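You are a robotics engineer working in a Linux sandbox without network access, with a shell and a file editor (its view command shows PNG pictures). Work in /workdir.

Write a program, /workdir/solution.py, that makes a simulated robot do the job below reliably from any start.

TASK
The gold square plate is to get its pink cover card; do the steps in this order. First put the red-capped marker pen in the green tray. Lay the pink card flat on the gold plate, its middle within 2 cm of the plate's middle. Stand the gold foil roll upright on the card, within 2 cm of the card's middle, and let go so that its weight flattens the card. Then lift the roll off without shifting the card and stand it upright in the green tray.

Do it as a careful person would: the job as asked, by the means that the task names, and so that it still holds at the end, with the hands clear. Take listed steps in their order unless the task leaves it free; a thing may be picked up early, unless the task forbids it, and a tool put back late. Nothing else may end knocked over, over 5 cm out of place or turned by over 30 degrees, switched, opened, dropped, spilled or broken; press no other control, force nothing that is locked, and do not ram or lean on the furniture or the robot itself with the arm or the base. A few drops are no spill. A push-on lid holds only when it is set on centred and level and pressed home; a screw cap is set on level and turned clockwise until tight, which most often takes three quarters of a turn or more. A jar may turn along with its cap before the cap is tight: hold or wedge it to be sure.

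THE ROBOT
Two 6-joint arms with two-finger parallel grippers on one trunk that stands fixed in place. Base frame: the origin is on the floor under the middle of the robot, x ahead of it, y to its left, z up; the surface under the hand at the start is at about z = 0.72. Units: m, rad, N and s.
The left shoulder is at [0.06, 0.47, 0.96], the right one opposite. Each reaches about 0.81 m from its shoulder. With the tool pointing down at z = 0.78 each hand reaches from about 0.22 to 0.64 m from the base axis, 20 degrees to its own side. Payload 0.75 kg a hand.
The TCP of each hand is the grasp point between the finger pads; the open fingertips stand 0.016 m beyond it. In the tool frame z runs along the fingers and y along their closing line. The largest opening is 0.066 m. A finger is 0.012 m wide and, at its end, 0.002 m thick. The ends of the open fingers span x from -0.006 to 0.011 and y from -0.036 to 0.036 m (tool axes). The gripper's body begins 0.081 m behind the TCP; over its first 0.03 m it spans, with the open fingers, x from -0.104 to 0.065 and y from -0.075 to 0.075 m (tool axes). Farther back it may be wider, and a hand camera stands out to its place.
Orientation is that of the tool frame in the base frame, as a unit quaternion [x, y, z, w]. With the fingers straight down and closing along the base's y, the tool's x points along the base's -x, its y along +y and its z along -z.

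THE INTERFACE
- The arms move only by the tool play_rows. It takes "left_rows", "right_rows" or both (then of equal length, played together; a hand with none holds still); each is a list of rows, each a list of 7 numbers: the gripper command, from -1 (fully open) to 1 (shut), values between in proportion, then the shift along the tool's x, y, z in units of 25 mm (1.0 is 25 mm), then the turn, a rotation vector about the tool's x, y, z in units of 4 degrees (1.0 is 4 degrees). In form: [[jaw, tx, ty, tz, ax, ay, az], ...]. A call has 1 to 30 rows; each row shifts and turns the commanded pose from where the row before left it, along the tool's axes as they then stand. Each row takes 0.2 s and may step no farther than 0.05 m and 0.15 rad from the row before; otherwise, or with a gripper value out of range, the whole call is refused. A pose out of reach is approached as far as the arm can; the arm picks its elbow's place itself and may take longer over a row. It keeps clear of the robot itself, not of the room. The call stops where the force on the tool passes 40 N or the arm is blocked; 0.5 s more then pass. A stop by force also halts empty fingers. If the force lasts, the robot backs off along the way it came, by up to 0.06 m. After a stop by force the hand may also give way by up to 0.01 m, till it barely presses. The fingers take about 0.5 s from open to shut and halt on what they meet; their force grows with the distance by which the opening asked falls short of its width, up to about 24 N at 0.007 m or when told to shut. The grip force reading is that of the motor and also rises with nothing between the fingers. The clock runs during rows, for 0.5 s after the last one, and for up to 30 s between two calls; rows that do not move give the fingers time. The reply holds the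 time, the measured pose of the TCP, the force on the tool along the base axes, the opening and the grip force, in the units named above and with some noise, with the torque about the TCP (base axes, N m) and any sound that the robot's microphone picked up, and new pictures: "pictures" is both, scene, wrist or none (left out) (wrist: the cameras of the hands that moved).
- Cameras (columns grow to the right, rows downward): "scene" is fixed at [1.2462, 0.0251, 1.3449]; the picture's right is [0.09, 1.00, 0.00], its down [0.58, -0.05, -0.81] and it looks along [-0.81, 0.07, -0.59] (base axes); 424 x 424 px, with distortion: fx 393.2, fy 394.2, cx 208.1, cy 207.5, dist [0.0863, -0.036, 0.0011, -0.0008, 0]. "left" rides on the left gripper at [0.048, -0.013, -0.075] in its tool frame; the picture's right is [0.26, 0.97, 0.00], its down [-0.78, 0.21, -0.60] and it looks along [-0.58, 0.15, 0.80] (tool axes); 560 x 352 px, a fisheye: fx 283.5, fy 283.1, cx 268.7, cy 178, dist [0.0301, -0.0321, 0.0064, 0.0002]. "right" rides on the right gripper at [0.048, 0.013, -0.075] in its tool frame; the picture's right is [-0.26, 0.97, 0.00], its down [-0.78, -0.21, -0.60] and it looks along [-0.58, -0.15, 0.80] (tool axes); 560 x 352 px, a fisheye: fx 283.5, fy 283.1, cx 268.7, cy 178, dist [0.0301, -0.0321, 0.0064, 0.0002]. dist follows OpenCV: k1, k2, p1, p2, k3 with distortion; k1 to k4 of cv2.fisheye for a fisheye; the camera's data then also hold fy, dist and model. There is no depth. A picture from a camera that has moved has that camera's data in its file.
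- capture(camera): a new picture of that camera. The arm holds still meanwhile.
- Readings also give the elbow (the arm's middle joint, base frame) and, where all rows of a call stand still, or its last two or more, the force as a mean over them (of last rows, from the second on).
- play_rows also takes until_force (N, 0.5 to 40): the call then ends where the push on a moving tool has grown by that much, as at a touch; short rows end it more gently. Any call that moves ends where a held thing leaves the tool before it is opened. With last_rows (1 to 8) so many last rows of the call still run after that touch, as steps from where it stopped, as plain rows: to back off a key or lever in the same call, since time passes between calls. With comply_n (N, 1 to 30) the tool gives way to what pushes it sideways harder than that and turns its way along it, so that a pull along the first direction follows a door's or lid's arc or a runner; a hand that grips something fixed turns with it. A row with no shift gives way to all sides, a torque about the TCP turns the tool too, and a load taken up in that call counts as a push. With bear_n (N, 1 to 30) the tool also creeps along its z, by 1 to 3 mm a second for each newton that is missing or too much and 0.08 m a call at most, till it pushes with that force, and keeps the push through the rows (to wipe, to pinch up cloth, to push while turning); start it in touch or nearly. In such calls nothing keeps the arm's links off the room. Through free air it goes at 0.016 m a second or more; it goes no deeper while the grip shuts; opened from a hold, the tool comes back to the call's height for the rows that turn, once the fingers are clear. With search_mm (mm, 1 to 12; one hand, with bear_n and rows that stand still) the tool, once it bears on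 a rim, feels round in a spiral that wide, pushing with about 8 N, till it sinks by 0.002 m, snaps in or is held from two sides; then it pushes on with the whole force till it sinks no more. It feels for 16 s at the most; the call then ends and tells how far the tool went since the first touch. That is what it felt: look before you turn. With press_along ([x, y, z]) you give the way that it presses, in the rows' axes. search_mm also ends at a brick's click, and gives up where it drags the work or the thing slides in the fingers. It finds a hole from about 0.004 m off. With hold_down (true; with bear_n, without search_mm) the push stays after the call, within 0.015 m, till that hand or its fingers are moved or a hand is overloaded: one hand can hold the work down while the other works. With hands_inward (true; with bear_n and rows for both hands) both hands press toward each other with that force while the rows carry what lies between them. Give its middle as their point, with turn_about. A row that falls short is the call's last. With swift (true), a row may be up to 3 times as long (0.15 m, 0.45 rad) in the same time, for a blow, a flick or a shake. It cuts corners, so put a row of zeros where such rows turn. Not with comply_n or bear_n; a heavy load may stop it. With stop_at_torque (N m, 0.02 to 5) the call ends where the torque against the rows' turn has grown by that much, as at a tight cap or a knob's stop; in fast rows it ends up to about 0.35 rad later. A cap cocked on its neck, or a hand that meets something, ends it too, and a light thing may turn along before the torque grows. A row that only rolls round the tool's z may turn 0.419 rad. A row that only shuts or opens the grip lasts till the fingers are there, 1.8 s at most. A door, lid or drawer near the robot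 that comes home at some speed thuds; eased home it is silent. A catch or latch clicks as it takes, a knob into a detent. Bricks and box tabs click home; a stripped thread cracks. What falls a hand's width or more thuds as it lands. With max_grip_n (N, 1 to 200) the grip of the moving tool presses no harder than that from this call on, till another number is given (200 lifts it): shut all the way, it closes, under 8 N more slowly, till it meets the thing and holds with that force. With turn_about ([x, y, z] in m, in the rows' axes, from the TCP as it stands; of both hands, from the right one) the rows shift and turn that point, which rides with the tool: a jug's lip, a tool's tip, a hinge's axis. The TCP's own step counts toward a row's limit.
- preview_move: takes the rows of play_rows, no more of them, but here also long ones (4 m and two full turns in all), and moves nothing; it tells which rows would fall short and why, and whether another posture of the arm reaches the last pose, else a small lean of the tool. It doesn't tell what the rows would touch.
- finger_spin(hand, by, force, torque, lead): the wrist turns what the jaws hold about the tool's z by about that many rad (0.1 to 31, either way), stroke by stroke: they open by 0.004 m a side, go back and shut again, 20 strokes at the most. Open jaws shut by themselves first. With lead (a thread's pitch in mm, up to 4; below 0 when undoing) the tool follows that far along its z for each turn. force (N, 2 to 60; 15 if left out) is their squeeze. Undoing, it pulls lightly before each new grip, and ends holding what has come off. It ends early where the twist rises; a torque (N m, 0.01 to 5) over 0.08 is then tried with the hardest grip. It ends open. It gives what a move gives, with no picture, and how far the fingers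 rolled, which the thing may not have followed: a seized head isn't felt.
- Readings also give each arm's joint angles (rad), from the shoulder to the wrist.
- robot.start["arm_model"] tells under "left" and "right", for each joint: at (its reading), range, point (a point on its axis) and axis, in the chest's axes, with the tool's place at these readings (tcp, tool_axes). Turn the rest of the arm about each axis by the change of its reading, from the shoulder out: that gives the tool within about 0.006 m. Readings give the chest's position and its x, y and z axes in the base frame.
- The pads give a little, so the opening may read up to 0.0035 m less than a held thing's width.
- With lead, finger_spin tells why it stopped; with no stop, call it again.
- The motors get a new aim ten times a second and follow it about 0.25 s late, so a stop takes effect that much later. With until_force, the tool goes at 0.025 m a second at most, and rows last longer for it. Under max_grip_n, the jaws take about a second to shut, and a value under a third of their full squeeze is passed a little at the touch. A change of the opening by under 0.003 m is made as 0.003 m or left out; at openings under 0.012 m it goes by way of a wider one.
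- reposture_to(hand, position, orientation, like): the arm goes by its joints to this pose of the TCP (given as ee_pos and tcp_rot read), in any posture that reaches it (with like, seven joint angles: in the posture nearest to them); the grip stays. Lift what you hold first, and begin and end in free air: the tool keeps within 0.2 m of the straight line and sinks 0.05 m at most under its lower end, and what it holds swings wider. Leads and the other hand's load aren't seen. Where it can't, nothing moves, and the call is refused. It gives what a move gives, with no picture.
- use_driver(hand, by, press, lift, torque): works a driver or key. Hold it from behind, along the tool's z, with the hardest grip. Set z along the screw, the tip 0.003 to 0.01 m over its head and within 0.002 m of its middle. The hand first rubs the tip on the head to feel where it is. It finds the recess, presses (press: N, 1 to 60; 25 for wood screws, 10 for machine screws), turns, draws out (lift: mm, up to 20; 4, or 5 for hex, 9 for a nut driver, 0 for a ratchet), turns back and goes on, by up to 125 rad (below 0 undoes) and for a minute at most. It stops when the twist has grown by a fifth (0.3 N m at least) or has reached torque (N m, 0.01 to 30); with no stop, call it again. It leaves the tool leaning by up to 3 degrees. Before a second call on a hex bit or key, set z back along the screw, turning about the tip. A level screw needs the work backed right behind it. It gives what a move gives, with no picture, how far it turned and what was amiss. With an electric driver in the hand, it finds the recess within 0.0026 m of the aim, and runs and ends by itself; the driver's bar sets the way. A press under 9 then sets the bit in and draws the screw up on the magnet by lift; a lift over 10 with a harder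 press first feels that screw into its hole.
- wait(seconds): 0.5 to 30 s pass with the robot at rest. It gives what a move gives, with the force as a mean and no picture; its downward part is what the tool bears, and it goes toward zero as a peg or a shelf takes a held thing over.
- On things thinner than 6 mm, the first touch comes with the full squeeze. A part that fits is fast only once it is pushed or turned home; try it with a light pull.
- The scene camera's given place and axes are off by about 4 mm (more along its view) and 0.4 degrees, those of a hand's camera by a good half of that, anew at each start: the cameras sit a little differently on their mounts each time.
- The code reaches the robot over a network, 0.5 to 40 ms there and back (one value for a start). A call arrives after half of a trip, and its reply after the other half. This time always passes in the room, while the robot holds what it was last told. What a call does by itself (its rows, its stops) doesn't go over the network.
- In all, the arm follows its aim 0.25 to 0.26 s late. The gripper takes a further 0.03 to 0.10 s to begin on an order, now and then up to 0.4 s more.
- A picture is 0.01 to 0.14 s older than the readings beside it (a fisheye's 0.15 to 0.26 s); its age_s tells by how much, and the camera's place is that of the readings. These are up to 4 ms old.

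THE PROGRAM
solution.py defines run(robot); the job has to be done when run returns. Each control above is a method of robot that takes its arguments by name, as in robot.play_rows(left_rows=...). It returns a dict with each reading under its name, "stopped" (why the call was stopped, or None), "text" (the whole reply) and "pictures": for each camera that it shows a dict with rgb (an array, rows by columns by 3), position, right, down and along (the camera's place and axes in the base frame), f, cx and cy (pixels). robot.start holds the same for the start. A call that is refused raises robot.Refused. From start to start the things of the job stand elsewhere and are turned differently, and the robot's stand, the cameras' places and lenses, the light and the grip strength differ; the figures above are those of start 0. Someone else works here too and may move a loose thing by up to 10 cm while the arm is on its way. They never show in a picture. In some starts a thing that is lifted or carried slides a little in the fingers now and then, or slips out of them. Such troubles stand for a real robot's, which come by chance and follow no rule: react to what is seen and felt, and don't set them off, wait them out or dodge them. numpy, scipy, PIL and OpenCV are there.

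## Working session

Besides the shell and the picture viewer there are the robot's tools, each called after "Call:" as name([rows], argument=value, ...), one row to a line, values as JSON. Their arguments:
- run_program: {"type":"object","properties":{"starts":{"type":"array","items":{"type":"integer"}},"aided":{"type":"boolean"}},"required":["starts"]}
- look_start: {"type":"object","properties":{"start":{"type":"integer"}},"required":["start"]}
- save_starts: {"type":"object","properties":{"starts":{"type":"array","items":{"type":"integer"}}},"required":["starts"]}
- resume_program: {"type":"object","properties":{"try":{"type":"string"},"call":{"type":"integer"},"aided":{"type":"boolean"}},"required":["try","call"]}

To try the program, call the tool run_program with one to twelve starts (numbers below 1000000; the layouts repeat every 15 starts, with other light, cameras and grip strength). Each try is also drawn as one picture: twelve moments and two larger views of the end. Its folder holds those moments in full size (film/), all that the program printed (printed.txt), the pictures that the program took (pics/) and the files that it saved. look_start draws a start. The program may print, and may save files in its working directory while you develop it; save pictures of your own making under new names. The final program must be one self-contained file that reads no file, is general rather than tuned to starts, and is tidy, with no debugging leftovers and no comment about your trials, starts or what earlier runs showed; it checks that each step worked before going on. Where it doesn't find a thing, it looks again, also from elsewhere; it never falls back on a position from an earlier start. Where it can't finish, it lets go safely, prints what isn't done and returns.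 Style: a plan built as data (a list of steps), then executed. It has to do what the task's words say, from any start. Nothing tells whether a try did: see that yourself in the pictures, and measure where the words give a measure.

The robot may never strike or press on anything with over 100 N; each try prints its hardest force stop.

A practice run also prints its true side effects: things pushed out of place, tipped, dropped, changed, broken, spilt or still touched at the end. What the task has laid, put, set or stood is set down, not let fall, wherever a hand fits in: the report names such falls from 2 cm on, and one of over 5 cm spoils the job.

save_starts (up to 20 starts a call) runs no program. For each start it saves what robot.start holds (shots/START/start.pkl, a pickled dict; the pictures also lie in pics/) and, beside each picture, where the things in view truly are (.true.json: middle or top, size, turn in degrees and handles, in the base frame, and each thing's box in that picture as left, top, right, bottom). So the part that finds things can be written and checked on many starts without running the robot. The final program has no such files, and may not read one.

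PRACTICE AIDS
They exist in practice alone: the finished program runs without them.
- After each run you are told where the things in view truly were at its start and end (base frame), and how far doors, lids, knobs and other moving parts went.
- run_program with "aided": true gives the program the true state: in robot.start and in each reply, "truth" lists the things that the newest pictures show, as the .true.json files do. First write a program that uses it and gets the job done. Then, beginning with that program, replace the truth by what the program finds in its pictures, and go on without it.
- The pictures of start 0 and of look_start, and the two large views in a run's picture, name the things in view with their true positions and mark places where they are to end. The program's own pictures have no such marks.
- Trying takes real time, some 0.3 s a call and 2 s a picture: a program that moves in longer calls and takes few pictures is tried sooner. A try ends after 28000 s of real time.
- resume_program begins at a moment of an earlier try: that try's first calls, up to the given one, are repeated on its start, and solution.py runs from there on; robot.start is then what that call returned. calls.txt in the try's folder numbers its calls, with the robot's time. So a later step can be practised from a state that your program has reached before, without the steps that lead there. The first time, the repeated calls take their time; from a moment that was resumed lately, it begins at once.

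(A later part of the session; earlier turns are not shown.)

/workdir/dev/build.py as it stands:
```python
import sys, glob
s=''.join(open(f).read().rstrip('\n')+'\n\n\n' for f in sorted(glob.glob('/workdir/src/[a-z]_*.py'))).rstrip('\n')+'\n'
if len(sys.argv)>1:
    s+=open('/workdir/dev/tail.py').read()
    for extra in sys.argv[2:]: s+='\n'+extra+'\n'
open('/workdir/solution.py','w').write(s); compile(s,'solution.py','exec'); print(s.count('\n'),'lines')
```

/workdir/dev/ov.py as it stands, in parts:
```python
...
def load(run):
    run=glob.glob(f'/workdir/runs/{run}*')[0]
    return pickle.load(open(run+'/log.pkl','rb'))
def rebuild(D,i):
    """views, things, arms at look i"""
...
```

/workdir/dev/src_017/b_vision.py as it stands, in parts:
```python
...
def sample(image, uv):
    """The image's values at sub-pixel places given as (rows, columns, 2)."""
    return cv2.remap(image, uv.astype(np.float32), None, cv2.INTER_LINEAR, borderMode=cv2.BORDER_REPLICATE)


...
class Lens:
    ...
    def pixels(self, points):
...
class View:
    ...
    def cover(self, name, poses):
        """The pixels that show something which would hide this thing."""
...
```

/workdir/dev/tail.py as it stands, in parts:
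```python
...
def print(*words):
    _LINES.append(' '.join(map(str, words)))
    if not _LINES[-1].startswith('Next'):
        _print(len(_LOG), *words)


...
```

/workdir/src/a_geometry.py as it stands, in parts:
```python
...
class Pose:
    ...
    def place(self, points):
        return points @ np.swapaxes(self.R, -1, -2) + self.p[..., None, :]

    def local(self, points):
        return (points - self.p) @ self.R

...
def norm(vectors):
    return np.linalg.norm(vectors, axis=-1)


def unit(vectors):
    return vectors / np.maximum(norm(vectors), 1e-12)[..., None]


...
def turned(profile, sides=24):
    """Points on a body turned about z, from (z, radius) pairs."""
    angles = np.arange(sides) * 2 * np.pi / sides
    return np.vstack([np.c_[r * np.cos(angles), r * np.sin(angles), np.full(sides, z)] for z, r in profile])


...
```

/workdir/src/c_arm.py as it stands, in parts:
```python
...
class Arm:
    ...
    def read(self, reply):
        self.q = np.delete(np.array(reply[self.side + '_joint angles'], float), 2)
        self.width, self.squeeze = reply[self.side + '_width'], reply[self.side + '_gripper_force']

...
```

View /workdir/pics/crop.png

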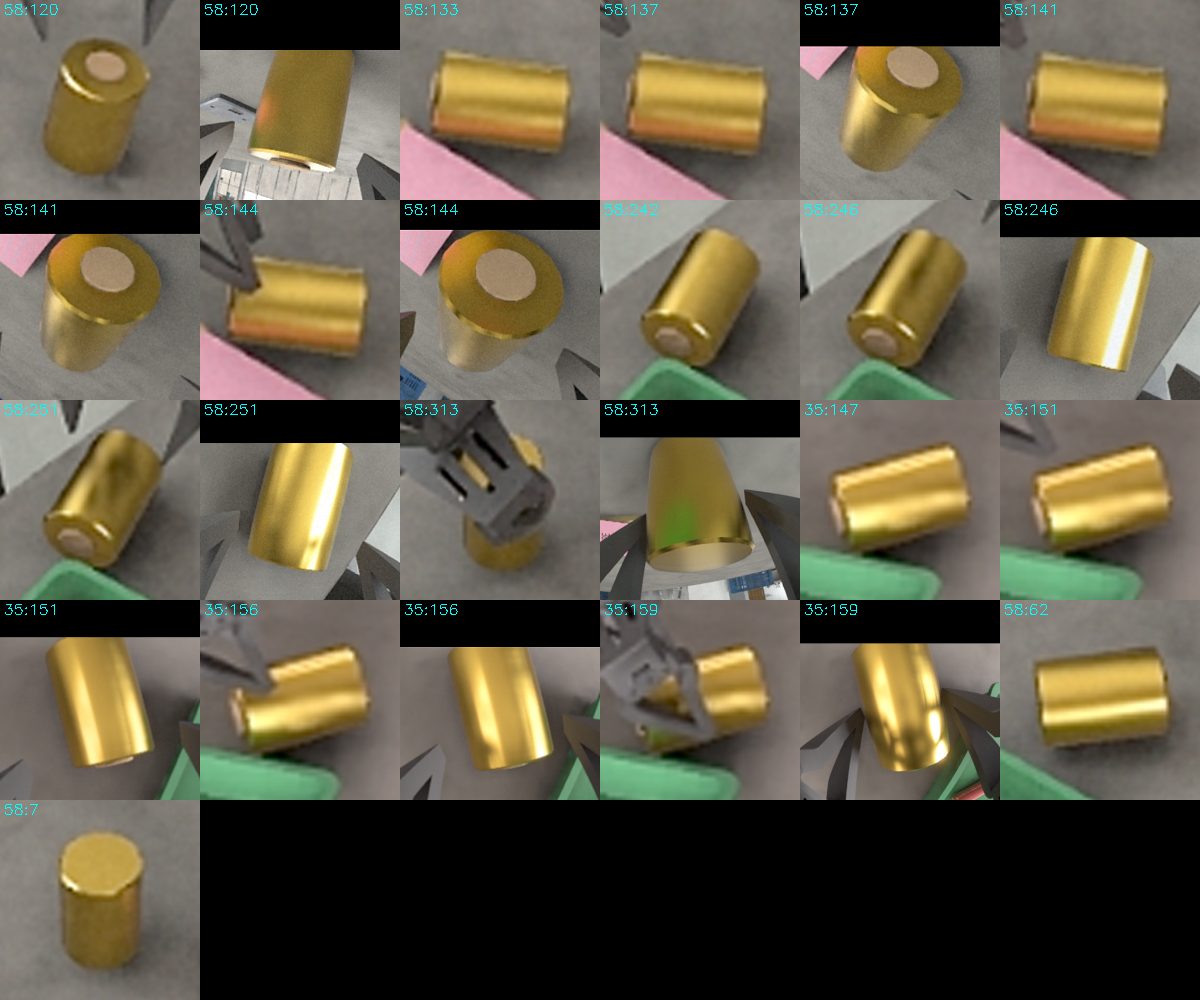

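```bash
cd /workdir; python3 dev/build.py dev "ATTEMPTS = 6" "
_REACHED = 3
_init = Job.__init__
def _seeded(self, robot):
    _init(self, robot)
    self.things = {'tray': Pose([0.533, -0.170, 0.7375], rot_z(deg(9))), 'card': Pose([0.609, 0.083, 0.730], rot_z(deg(-145))),
                   'roll': Pose([0.474, 0.029, 0.7615]), 'plate': Pose([0.601, 0.075, 0.7245], rot_z(deg(-32))), 'pen': Pose([0.542, -0.188, 0.733], rot_z(deg(-159)))}
    self.doubtful = {'roll'}
Job.__init__ = _seeded
"
```

```text
1682 lines
```

Call:
resume_program(try="023_start58", call=352, aided=true)

```text
start 58: the program ran to its end; ended at 612 s after 60 calls; force stops 0; side effects: foil roll tipped; picture: runs/025_start58/film.png
truly, at the start (base frame, m): marker pen middle [0.452, 0.122, 0.729], turned -59.0 degrees; tray middle [0.538, -0.172, 0.737], turned 9.0 degrees; lot card middle [0.699, 0.213, 0.804], turned 156.0 degrees; blanking plate middle [0.605, 0.073, 0.724], turned -29.0 degrees; foil roll middle [0.699, 0.213, 0.761], turned 156.0 degrees
truly, at the end (base frame, m): marker pen middle [0.546, -0.189, 0.733], turned -159.0 degrees; tray middle [0.538, -0.172, 0.737], turned 9.0 degrees; lot card middle [0.614, 0.083, 0.73], turned -145.0 degrees; blanking plate middle [0.604, 0.073, 0.724], turned -32.0 degrees; foil roll middle [0.485, -0.159, 0.765], turned -16.0 degrees
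24 the roll has slid in the fingers and is to be gripped anew
58 The job is done.
```

```bash
cd /workdir; cat > dev/t_core.py <<'EOF'
exec(open('/workdir/dev/ov.py').read().split("if __name__")[0])
np.set_printoptions(precision=2)
def feature(view, things):
    roll, camera = things['roll'], view.camera
    end = np.sign(roll.local(camera.p)[2])
    rings = roll.place(turned([(0.0405 * end, 0.005), (0.0405 * end, 0.020)]))
    facing = unit(camera.p - rings.mean(0)) @ roll.R[:, 2] * end
    uv = view.lens.pixels(camera.local(rings)).reshape(2, -1, 2)
    hid = sample((view.hidden | view.cover('roll', things)).astype(np.float32), uv).mean()
    if facing < 0.2 or hid > 0.1: return None
    inner, outer = np.median(sample(view.rgb, uv), 1)
    return facing, hid, norm(unit(inner) - unit(outer)), inner, outer
out=[]
for run in sys.argv[1:]:
    run=os.path.basename(run)
    if not os.path.exists(f'/workdir/runs/{run}/log.pkl'): continue
    D=load(run); L=D['log']; tr=None; n=0
    for i,l in enumerate(L,1):
        for t in l['reply'].get('truth') or []:
            if t['name']=='foil roll': tr=t
        if 'model' not in l or tr is None or 'roll' not in l['model']['things'] or l['model']['load'] and l['model']['load'][0]=='roll': continue
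        if l['model']['things']['card'][0][2]>0.76: continue
        n+=1
        if tr['tilt']<20 and n%3: continue
        views,things,arms,arm=rebuild(D,i)
        for v,_ in views:
            f=feature(v,things)
            if f: out.append((run,i,v.mount is not None,tr['tilt'],*f))
pickle.dump(out,open('/workdir/dev/core.pkl','wb'))
for hand in (False,True):
    pos=[o for o in out if o[2]==hand and o[3]<20 and o[4]>0.35]; d=np.array([o[6] for o in pos])
    print('hand' if hand else 'scene',len(pos),np.percentile(d,[0,1,5,25,50,100]).round(3))
    for o in sorted(pos,key=lambda o:o[6])[:8]: print('  ',o[:4],np.round(o[4:7],3),o[7],o[8])
for o in out:
    if o[3]>=20: print(o[:4],np.round(o[4:7],3),o[7],o[8])
EOF
python3 dev/t_core.py runs/01[4567]_* runs/02[345]_* 2>&1 | cut -c1-150
```

```text
scene 107 [0.04 0.04 0.07 0.13 0.18 0.36]
   ('023_start60', 164, False, 0) [0.52 0.   0.04] [1.58 1.25 0.82] [2.07 1.71 0.99]
   ('023_start45', 160, False, 0) [0.67 0.   0.04] [1.33 1.04 0.64] [1.52 1.3  0.75]
   ('023_start60', 192, False, 0) [0.52 0.   0.05] [1.51 1.19 0.78] [2.16 1.84 1.06]
   ('023_start58', 162, False, 0) [0.69 0.06 0.05] [1.41 1.15 0.85] [0.84 0.72 0.45]
   ('023_start33', 75, False, 0) [0.71 0.   0.06] [1.32 1.04 0.71] [0.96 0.83 0.49]
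   ('017_start32', 137, False, 0) [0.57 0.   0.07] [1.45 1.13 0.78] [2.25 1.99 1.14]
   ('017_start22', 122, False, 0) [0.54 0.   0.07] [1.43 1.12 0.83] [0.49 0.36 0.23]
   ('023_start41', 163, False, 0) [0.67 0.   0.07] [1.46 1.16 0.78] [1.62 1.36 0.73]
hand 115 [0.03 0.04 0.07 0.11 0.18 0.29]
   ('023_start37', 103, True, 0) [0.36 0.   0.03] [1.28 1.02 0.76] [1.32 1.06 0.73]
   ('017_start22', 114, True, 0) [0.38 0.   0.04] [1.32 1.04 0.75] [1.31 1.04 0.68]
   ('023_start37', 131, True, 0) [0.36 0.   0.06] [1.34 1.07 0.77] [1.9  1.65 1.  ]
   ('023_start45', 160, True, 0) [0.38 0.   0.06] [1.39 1.11 0.83] [1.39 1.19 0.74]
   ('023_start38', 113, True, 0) [0.43 0.   0.06] [1.26 0.99 0.7 ] [1.62 1.32 0.76]
   ('017_start22', 176, True, 0) [0.38 0.   0.07] [1.62 1.3  0.97] [2.83 2.53 1.56]
   ('023_start40', 118, True, 0) [0.38 0.   0.07] [1.28 1.02 0.77] [2.46 2.23 1.42]
   ('017_start32', 146, True, 0) [0.44 0.   0.07] [1.63 1.29 0.94] [2.6  2.41 1.6 ]
('014_start0', 1, False, 90) [0.46 0.   0.03] [0.59 0.46 0.11] [0.57 0.45 0.13]
('014_start0', 2, False, 90) [0.46 0.   0.04] [0.59 0.46 0.1 ] [0.57 0.45 0.13]
('014_start0', 3, False, 90) [0.46 0.   0.04] [0.59 0.46 0.1 ] [0.57 0.45 0.13]
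('014_start0', 4, False, 90) [0.46 0.   0.04] [0.59 0.46 0.11] [0.57 0.45 0.13]
('014_start0', 5, False, 90) [0.46 0.   0.05] [0.59 0.46 0.1 ] [0.57 0.45 0.14]
('014_start0', 6, False, 90) [0.45 0.   0.05] [0.59 0.46 0.1 ] [0.57 0.45 0.13]
('015_start0', 1, False, 90) [0.46 0.   0.03] [0.59 0.46 0.11] [0.57 0.45 0.13]
('015_start0', 5, False, 90) [0.45 0.   0.05] [0.58 0.45 0.11] [0.57 0.47 0.14]
('015_start0', 8, False, 90) [0.45 0.   0.06] [0.58 0.45 0.11] [0.56 0.46 0.15]
('015_start0', 11, False, 90) [0.46 0.   0.06] [0.58 0.45 0.1 ] [0.58 0.47 0.14]
('015_start0', 16, False, 90) [0.46 0.   0.06] [0.59 0.46 0.1 ] [0.57 0.46 0.14]
('023_start58', 141, True, 90) [0.78 0.   0.3 ] [1.41 1.13 0.86] [0.88 0.65 0.16]
('023_start58', 144, True, 90) [0.81 0.   0.29] [1.51 1.21 0.9 ] [0.96 0.71 0.18]
('023_start58', 147, True, 90) [0.86 0.06 0.3 ] [1.64 1.32 1.  ] [1.29 0.94 0.23]
('023_start58', 229, False, 90) [0.54 0.1  0.22] [0.79 0.64 0.46] [0.69 0.56 0.19]
('023_start58', 233, False, 90) [0.54 0.09 0.21] [0.78 0.62 0.45] [0.7  0.58 0.2 ]
('023_start58', 242, False, 90) [0.54 0.09 0.2 ] [0.78 0.63 0.44] [0.69 0.56 0.19]
('023_start58', 246, False, 90) [0.53 0.1  0.13] [0.77 0.62 0.43] [0.74 0.64 0.28]
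('023_start58', 248, False, 90) [0.53 0.1  0.15] [0.76 0.61 0.43] [0.73 0.62 0.25]
('023_start58', 251, False, 90) [0.53 0.08 0.22] [0.81 0.65 0.47] [0.72 0.58 0.19]
('023_start58', 254, False, 90) [0.53 0.07 0.22] [0.84 0.68 0.5 ] [0.71 0.57 0.19]
('023_start58', 268, False, 180) [0.76 0.   0.02] [1.51 1.21 0.43] [1.5  1.21 0.47]
('023_start58', 271, False, 180) [0.76 0.   0.01] [1.48 1.18 0.42] [1.48 1.19 0.44]
('023_start58', 275, False, 180) [0.76 0.   0.04] [0.65 0.5  0.14] [0.67 0.53 0.18]
('023_start58', 275, True, 180) [0.4  0.   0.01] [1.12 0.9  0.47] [1.13 0.91 0.47]
('023_start58', 278, False, 180) [0.76 0.   0.02] [0.74 0.58 0.18] [0.8  0.63 0.21]
('023_start58', 278, True, 180) [0.35 0.   0.02] [1.19 0.97 0.55] [1.14 0.92 0.48]
('023_start58', 281, False, 180) [0.76 0.   0.01] [0.69 0.54 0.15] [0.8  0.62 0.18]
('023_start58', 281, True, 180) [0.24 0.   0.  ] [1.69 1.48 1.09] [1.68 1.46 1.07]
('023_start58', 284, False, 180) [0.76 0.03 0.02] [0.52 0.41 0.1 ] [0.56 0.43 0.11]
('023_start58', 299, False, 180) [0.74 0.   0.02] [1.54 1.25 0.44] [1.53 1.27 0.49]
('023_start58', 299, True, 180) [0.41 0.   0.01] [1.22 0.99 0.5 ] [1.2  0.98 0.5 ]
('023_start58', 302, False, 180) [0.74 0.   0.02] [1.61 1.31 0.47] [1.61 1.32 0.51]
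('023_start58', 305, True, 180) [0.6  0.   0.01] [1.33 1.07 0.41] [1.23 0.98 0.36]
('023_start58', 307, True, 180) [0.6 0.  0. ] [1.34 1.08 0.4 ] [1.23 0.98 0.36]
('023_start58', 310, True, 180) [0.51 0.   0.01] [1.36 1.11 0.48] [1.1  0.9  0.37]
('023_start58', 313, True, 180) [0.25 0.   0.01] [1.45 1.28 0.91] [0.94 0.81 0.58]
('023_start58', 326, False, 180) [0.74 0.   0.01] [1.61 1.31 0.47] [1.58 1.3  0.5 ]
('023_start58', 329, True, 180) [0.67 0.   0.01] [1.37 1.09 0.39] [1.26 0.99 0.34]
('023_start58', 333, True, 180) [0.63 0.   0.01] [1.35 1.08 0.4 ] [1.21 0.97 0.35]
('023_start58', 336, True, 180) [0.5  0.   0.02] [1.37 1.12 0.49] [1.11 0.89 0.38]
('023_start58', 342, True, 180) [0.23 0.   0.01] [1.46 1.31 0.96] [0.94 0.82 0.61]
('024_start58', 2, False, 180) [0.74 0.   0.02] [1.59 1.28 0.46] [1.56 1.27 0.49]
('024_start58', 5, False, 180) [0.74 0.   0.07] [1.58 1.27 0.45] [1.53 1.25 0.58]
('024_start58', 7, False, 180) [0.74 0.   0.02] [1.58 1.28 0.46] [1.58 1.29 0.5 ]
('024_start58', 11, False, 180) [0.74 0.   0.05] [1.58 1.28 0.46] [1.45 1.2  0.53]
('024_start58', 11, True, 180) [0.37 0.   0.02] [1.18 0.97 0.53] [1.18 0.98 0.5 ]
('024_start58', 13, False, 180) [0.74 0.   0.06] [1.58 1.27 0.45] [1.43 1.17 0.53]
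('024_start58', 13, True, 180) [0.37 0.   0.01] [1.2  0.99 0.53] [1.19 0.99 0.51]
('024_start58', 16, False, 180) [0.74 0.   0.06] [1.52 1.23 0.43] [1.38 1.15 0.5 ]
('024_start58', 16, True, 180) [0.26 0.   0.03] [0.97 0.82 0.55] [0.96 0.81 0.5 ]
('024_start58', 32, False, 180) [0.76 0.   0.08] [0.61 0.48 0.13] [0.59 0.48 0.19]
('024_start58', 32, True, 180) [0.33 0.   0.01] [0.79 0.65 0.37] [0.87 0.71 0.39]
('024_start58', 35, False, 180) [0.76 0.   0.02] [1.48 1.18 0.41] [1.48 1.19 0.45]
('024_start58', 39, False, 180) [0.76 0.   0.05] [0.64 0.49 0.13] [0.63 0.51 0.17]
('024_start58', 39, True, 180) [0.4 0.  0. ] [0.93 0.74 0.37] [0.95 0.76 0.38]
('024_start58', 41, False, 180) [0.76 0.   0.04] [0.63 0.49 0.13] [0.66 0.53 0.18]
('024_start58', 41, True, 180) [0.4  0.   0.02] [0.95 0.75 0.38] [0.95 0.75 0.35]
('024_start58', 44, False, 180) [0.76 0.   0.06] [0.6  0.47 0.12] [0.63 0.5  0.17]
('024_start58', 44, True, 180) [0.26 0.   0.01] [1.6  1.36 0.94] [1.55 1.33 0.9 ]
('024_start58', 47, False, 180) [0.76 0.04 0.04] [0.52 0.4  0.1 ] [0.55 0.42 0.13]
('025_start58', 2, False, 180) [0.74 0.   0.02] [1.59 1.29 0.46] [1.59 1.29 0.51]
('025_start58', 6, False, 180) [0.74 0.   0.02] [1.58 1.28 0.46] [1.53 1.25 0.49]
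('025_start58', 6, True, 180) [0.54 0.   0.01] [0.91 0.71 0.27] [0.9  0.71 0.28]
('025_start58', 9, False, 180) [0.74 0.   0.04] [1.58 1.27 0.44] [1.56 1.27 0.52]
('025_start58', 9, True, 180) [0.48 0.   0.  ] [0.99 0.78 0.34] [0.97 0.77 0.33]
('025_start58', 12, False, 180) [0.74 0.   0.03] [1.48 1.18 0.42] [1.43 1.16 0.46]
('025_start58', 12, True, 180) [0.37 0.   0.01] [1.85 1.54 0.85] [1.87 1.54 0.87]
('025_start58', 24, False, 180) [0.74 0.   0.03] [1.44 1.15 0.41] [1.43 1.17 0.45]
('025_start58', 24, True, 180) [0.65 0.   0.  ] [0.88 0.7  0.24] [0.91 0.71 0.24]
('025_start58', 26, False, 180) [0.74 0.   0.01] [1.6  1.29 0.46] [1.59 1.3  0.49]
('025_start58', 30, False, 180) [0.74 0.   0.02] [1.58 1.28 0.46] [1.56 1.26 0.5 ]
('025_start58', 30, True, 180) [0.5  0.   0.02] [0.88 0.69 0.29] [0.94 0.73 0.28]
('025_start58', 32, False, 180) [0.74 0.   0.03] [1.58 1.27 0.44] [1.56 1.26 0.51]
('025_start58', 32, True, 180) [0.5 0.  0. ] [0.88 0.69 0.28] [0.94 0.73 0.3 ]
('025_start58', 35, False, 180) [0.74 0.   0.03] [1.49 1.19 0.43] [1.43 1.18 0.47]
('025_start58', 35, True, 180) [0.38 0.   0.01] [1.85 1.53 0.83] [1.8  1.5  0.82]
('025_start58', 55, False, 180) [0.81 0.   0.06] [0.6  0.47 0.12] [0.59 0.5  0.16]
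('025_start58', 55, True, 180) [0.57 0.   0.  ] [1.14 0.9  0.35] [1.12 0.88 0.35]
('025_start58', 58, False, 180) [0.81 0.   0.02] [2.35 2.33 1.25] [2.32 2.23 1.24]
```

```bash
cd /workdir && wc -l src/*.py && cat src/a_geometry.py && cat dev/build.py
```

```text
  252 src/a_geometry.py
  406 src/b_vision.py
  251 src/c_arm.py
  288 src/d_planner.py
  362 src/e_job.py
 1559 total
"""Cover the gold plate with the pink card, press it with the foil roll, and tidy pen and roll into the tray.

The scene camera keeps a model of where the things are. Before each grip and each release the hand's
own camera finds where the fingers truly are in that model. The job itself is PLAN, at the end.
"""
import itertools
from collections import namedtuple
from functools import partial

import cv2
import numpy as np
from scipy.spatial import ConvexHull, KDTree
from scipy.spatial.transform import Rotation

# ---------------------------------------------------------------- geometry

TABLE = 0.72
UP = np.array([0.0, 0.0, 1.0])
deg = np.radians


class Trouble(Exception):
    """A step did not go as it should; the robot looks again and tries anew."""


class Pose:
    """A place p and a rotation matrix R, or a whole array of them."""

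    def __init__(self, p=(0, 0, 0), R=np.eye(3)):
        self.p, self.R = np.array(p, float), np.array(R, float)

    def __matmul__(self, other):
        return Pose(self.p + (self.R @ other.p[..., None])[..., 0], self.R @ other.R)

    def __getitem__(self, index):
        return Pose(self.p[index], self.R[index])

    def inv(self):
        return Pose(-self.p @ self.R, self.R.T)

    def place(self, points):
        return points @ np.swapaxes(self.R, -1, -2) + self.p[..., None, :]

    def local(self, points):
        return (points - self.p) @ self.R

    def moved(self, shift, turn=None):
        """Shifted, and turned about its own origin, both along the outer axes."""
        return Pose(self.p + shift, self.R if turn is None else rotation(turn) @ self.R)

    def offset(self, other):
        """The shift and the turn, as six numbers, that take the other pose to this one."""
        return np.r_[self.p - other.p, Rotation.from_matrix(self.R @ other.R.T).as_rotvec()]

    def near(self, other, shift, turn):
        offset = self.offset(other)
        return norm(offset[:3]) < shift and norm(offset[3:]) < turn

    @property
    def yaw(self):
        return bearing(self.R[..., 0])


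def rotation(vector):
    return cv2.Rodrigues(np.array(vector, float))[0]


def about(axis, angle):
    i, j = (axis + 1) % 3, (axis + 2) % 3
    R = np.zeros(np.shape(angle) + (3, 3))
    R[..., axis, axis] = 1
    R[..., i, i] = R[..., j, j] = np.cos(angle)
    R[..., j, i], R[..., i, j] = np.sin(angle), -np.sin(angle)
    return R


rot_x, rot_y, rot_z = (partial(about, axis) for axis in range(3))


def pointing(heading, dip, roll=0.0):
    """Tool axes: fingers toward the heading, dipped below level; at roll 0 they close level, camera below."""
    return rot_z(heading) @ rot_y(np.pi / 2 + dip) @ rot_z(roll)


def norm(vectors):
    return np.linalg.norm(vectors, axis=-1)


def unit(vectors):
    return vectors / np.maximum(norm(vectors), 1e-12)[..., None]


def bearing(vectors):
    return np.arctan2(vectors[..., 1], vectors[..., 0])


def apart(a, b):
    """Distance between points as seen from above."""
    return norm(a[..., :2] - b[..., :2])


def excess(value, start, scale):
    """A cost that is nil up to start and reaches 1 a scale farther on; a scale below 0 counts downward."""
    return np.maximum((value - start) / scale, 0) ** 2


def block(*axes):
    """All combinations of the given values, one to a row."""
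    return np.array(list(itertools.product(*axes)), float).reshape(-1, len(axes))


def rounded(length, width, corner, z):
    """Points round a level rectangle with round corners."""
    angles = np.concatenate([np.linspace(k, k + 1, 4) * np.pi / 2 for k in range(4)])
    signs = np.repeat([[1, 1], [-1, 1], [-1, -1], [1, -1]], 4, axis=0)
    xy = signs * [length / 2 - corner, width / 2 - corner] + corner * np.c_[np.cos(angles), np.sin(angles)]
    return np.c_[xy, np.full(len(xy), z)]


def turned(profile, sides=24):
    """Points on a body turned about z, from (z, radius) pairs."""
    angles = np.arange(sides) * 2 * np.pi / sides
    return np.vstack([np.c_[r * np.cos(angles), r * np.sin(angles), np.full(sides, z)] for z, r in profile])


# ---------------------------------------------------------------- the things

GREY = 0
COLOURS = PINK, GOLD, GREEN, RED, WHITE = range(1, 6)

# half: half of the size; parts: convex pieces with their colours; yaws: the turns that look different.
Shape = namedtuple('Shape', 'half parts yaws saturation')
SHAPES = {
    'tray': Shape(np.array([0.125, 0.090, 0.0175]),
                  [(GREEN, np.vstack([rounded(0.250, 0.180, 0.015, 0.0175), rounded(0.250, 0.180, 0.015, 0.0145),
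                                      rounded(0.230, 0.160, 0.010, -0.0175)]))],
                  deg([0, 45, 90, 135]), (0.2, 1.0)),
    'card': Shape(np.array([0.0635, 0.038, 0.001]),
                  [(PINK, block((-0.0635, 0.0635), (-0.038, 0.038), (-0.0008, 0.0008)))],
                  deg([0, 45, 90, 135]), (0.1, 1.0)),
    'roll': Shape(np.array([0.028, 0.028, 0.0415]),
                  [(GOLD, turned([(-0.0405, 0.028), (0.0405, 0.028)]))],
                  deg([0]), (0.56, 1.0)),
    'plate': Shape(np.array([0.043, 0.043, 0.0045]),
                   [(GOLD, np.vstack([rounded(0.086, 0.086, 0.004, -0.0045), rounded(0.086, 0.086, 0.004, 0.002),
                                      rounded(0.082, 0.082, 0.003, 0.0045)]))],
                   deg([0, 30, 60]), (0.1, 0.62)),
    'pen': Shape(np.array([0.0675, 0.009, 0.009]),
                 [(RED, np.vstack([turned([(0.0203, 0.009), (0.0633, 0.009), (0.0675, 0.007)], 16)[:, [2, 0, 1]],
                                   block((0.024, 0.061), [-0.0106], (-0.002, 0.002))])),
                  (RED, turned([(-0.0675, 0.008), (-0.060, 0.0086)], 16)[:, [2, 0, 1]]),
                  (WHITE, turned([(-0.060, 0.0086), (0.0183, 0.0086)], 16)[:, [2, 0, 1]])],
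                 deg(range(0, 360, 45)), (0.0, 1.0)),
}
BODY = {name: np.vstack([points for _, points in shape.parts]) for name, shape in SHAPES.items()}
SURFACE = {'pen': turned([(along, 0.009) for along in np.linspace(-0.0675, 0.0675, 10)], 4)[:, [2, 0, 1]],
           'card': block(np.linspace(-0.0635, 0.0635, 7), np.linspace(-0.038, 0.038, 5), [0]),
           'roll': turned([(along, 0.028) for along in np.linspace(-0.0415, 0.0415, 4)], 12)}
AXIS = {'pen': 0, 'roll': 2}
ROLL_TOP = TABLE + 2 * SHAPES['roll'].half[2]
TRAY_FLOOR = TABLE + 0.004
TRAY_MOUTH = rounded(0.228, 0.158, 0.010, 0.0175)
TRAY_INSIDE = np.array([0.111, 0.076])


def upright(pose):
    return abs(pose.R[2, 2]) > np.cos(deg(10))


def span(name, pose):
    """The heights of a thing's lowest and highest points."""
    half, up = SHAPES[name].half, np.abs(pose.R[2])
    reach = half @ up
    if name in AXIS:
        reach = half[AXIS[name]] * up[AXIS[name]] + half[1] * norm(np.delete(up, AXIS[name]))
    return pose.p[2] - reach, pose.p[2] + reach


def gap(name, pose, points):
    """Distance of points from a thing; below zero inside it. The tray counts as its four walls."""
    local, half = np.abs(pose.local(points)), SHAPES[name].half
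    beyond = local - half
    if name == 'roll':
        beyond[..., 0], beyond[..., 1] = norm(local[..., :2]) - half[0], -1
    if name == 'tray':
        inner = (TRAY_INSIDE - local[..., :2]).min(-1)
        beyond[..., 0] = np.where(inner > 0, inner, beyond[..., 0])
    return norm(np.maximum(beyond, 0)) + np.minimum(beyond.max(-1), 0)


def gap_from_above(name, pose, point):
    return gap(name, pose, np.r_[point[:2], pose.p[2]])


def in_tray(things, points):
    return (np.abs(things['tray'].local(points)[..., :2]) < TRAY_INSIDE + 0.004).all(-1)


def support(name, spot, things):
    """The height of the table, or of what lies on it and would bear a thing whose middle is over that spot."""
    height = TABLE
    bearers = {'card': ('plate',), 'roll': ('plate', 'card'), 'pen': ('plate', 'card')}.get(name, ())
    for other in set(bearers) & set(things):
        if things[other].p[2] < TABLE + 0.02 and gap_from_above(other, things[other], spot) < 0:
            height = max(height, span(other, things[other])[1])
    if bearers and 'tray' in things and in_tray(things, spot):
        height = max(height, TRAY_FLOOR)
    return height


def on_roll(name, pose):
    return name == 'card' and abs(pose.p[2] - ROLL_TOP) < 0.005


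def roll_under(card, things):
    return gap('card', card, things['roll'].p + SHAPES['roll'].half[2] * UP) < 0.004


# ---------------------------------------------------------------- the hand's shape, in the tool frame

OPEN = 0.066
FINGER = np.array([[9.5, 0, 16], [0, 0, 16], [9.5, 2, 16], [0, 2, 16],
                   [21, 4.5, -36], [21, 23, -36], [-24, 6, -52], [-18, 24, -52]]) / 1000
KNUCKLE = np.vstack([block((0.028, -0.010), (0.005, 0.025), (-0.042, -0.056)),
                     block((0.016, -0.030), (0.005, 0.030), (-0.056, -0.081))])
HAND_BODY = [block((-0.028, 0.028), (-0.075, -0.04, 0.0, 0.04, 0.075), (-0.081, -0.111)),
             block((0.030, 0.068), (-0.03, 0.0, 0.03), (-0.075, -0.115)),
             block((-0.060, -0.104), (-0.025, 0.025), (-0.081, -0.130)),
             block((-0.038, 0.038), (-0.038, 0.038), (-0.12, -0.16, -0.20, -0.23))]
# Straight edges of an open finger, by which a hand's camera finds how it sits on its mount.
FINGER_EDGES = np.array([[[-0.2, 32.7, 15.1], [-19.3, 37.9, -38.9]], [[8.6, 35.2, 16.7], [17.3, 52.0, -25.1]],
                         [[9.6, 32.8, 15.0], [0.8, 32.6, 14.8]], [[3.2, 35.0, -4.5], [9.8, 37.2, -34.0]]]) / 1000


def finger_parts(opening):
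    return [(part + [0, opening / 2, 0]) * [1, side, 1] for side in (1, -1) for part in (FINGER, KNUCKLE)]


def filled(corners):
    """A convex part's corners with the points midway between them."""
    return np.unique((corners[:, None] + corners).reshape(-1, 3) / 2, axis=0)


def finger_points(opening):
    points = np.vstack([filled(FINGER), KNUCKLE]) + [0, opening / 2, 0]
    return np.vstack([points, points * [1, -1, 1]])


BODY_POINTS = np.vstack(HAND_BODY)
PAD, TIP = np.array([0.004, 0.0, 0.008]), np.array([0.005, 0.0, 0.016])


import sys, glob
s=''.join(open(f).read().rstrip('\n')+'\n\n\n' for f in sorted(glob.glob('/workdir/src/[a-z]_*.py'))).rstrip('\n')+'\n'
if len(sys.argv)>1:
    s+=open('/workdir/dev/tail.py').read()
    for extra in sys.argv[2:]: s+='\n'+extra+'\n'
open('/workdir/solution.py','w').write(s); compile(s,'solution.py','exec'); print(s.count('\n'),'lines')
```

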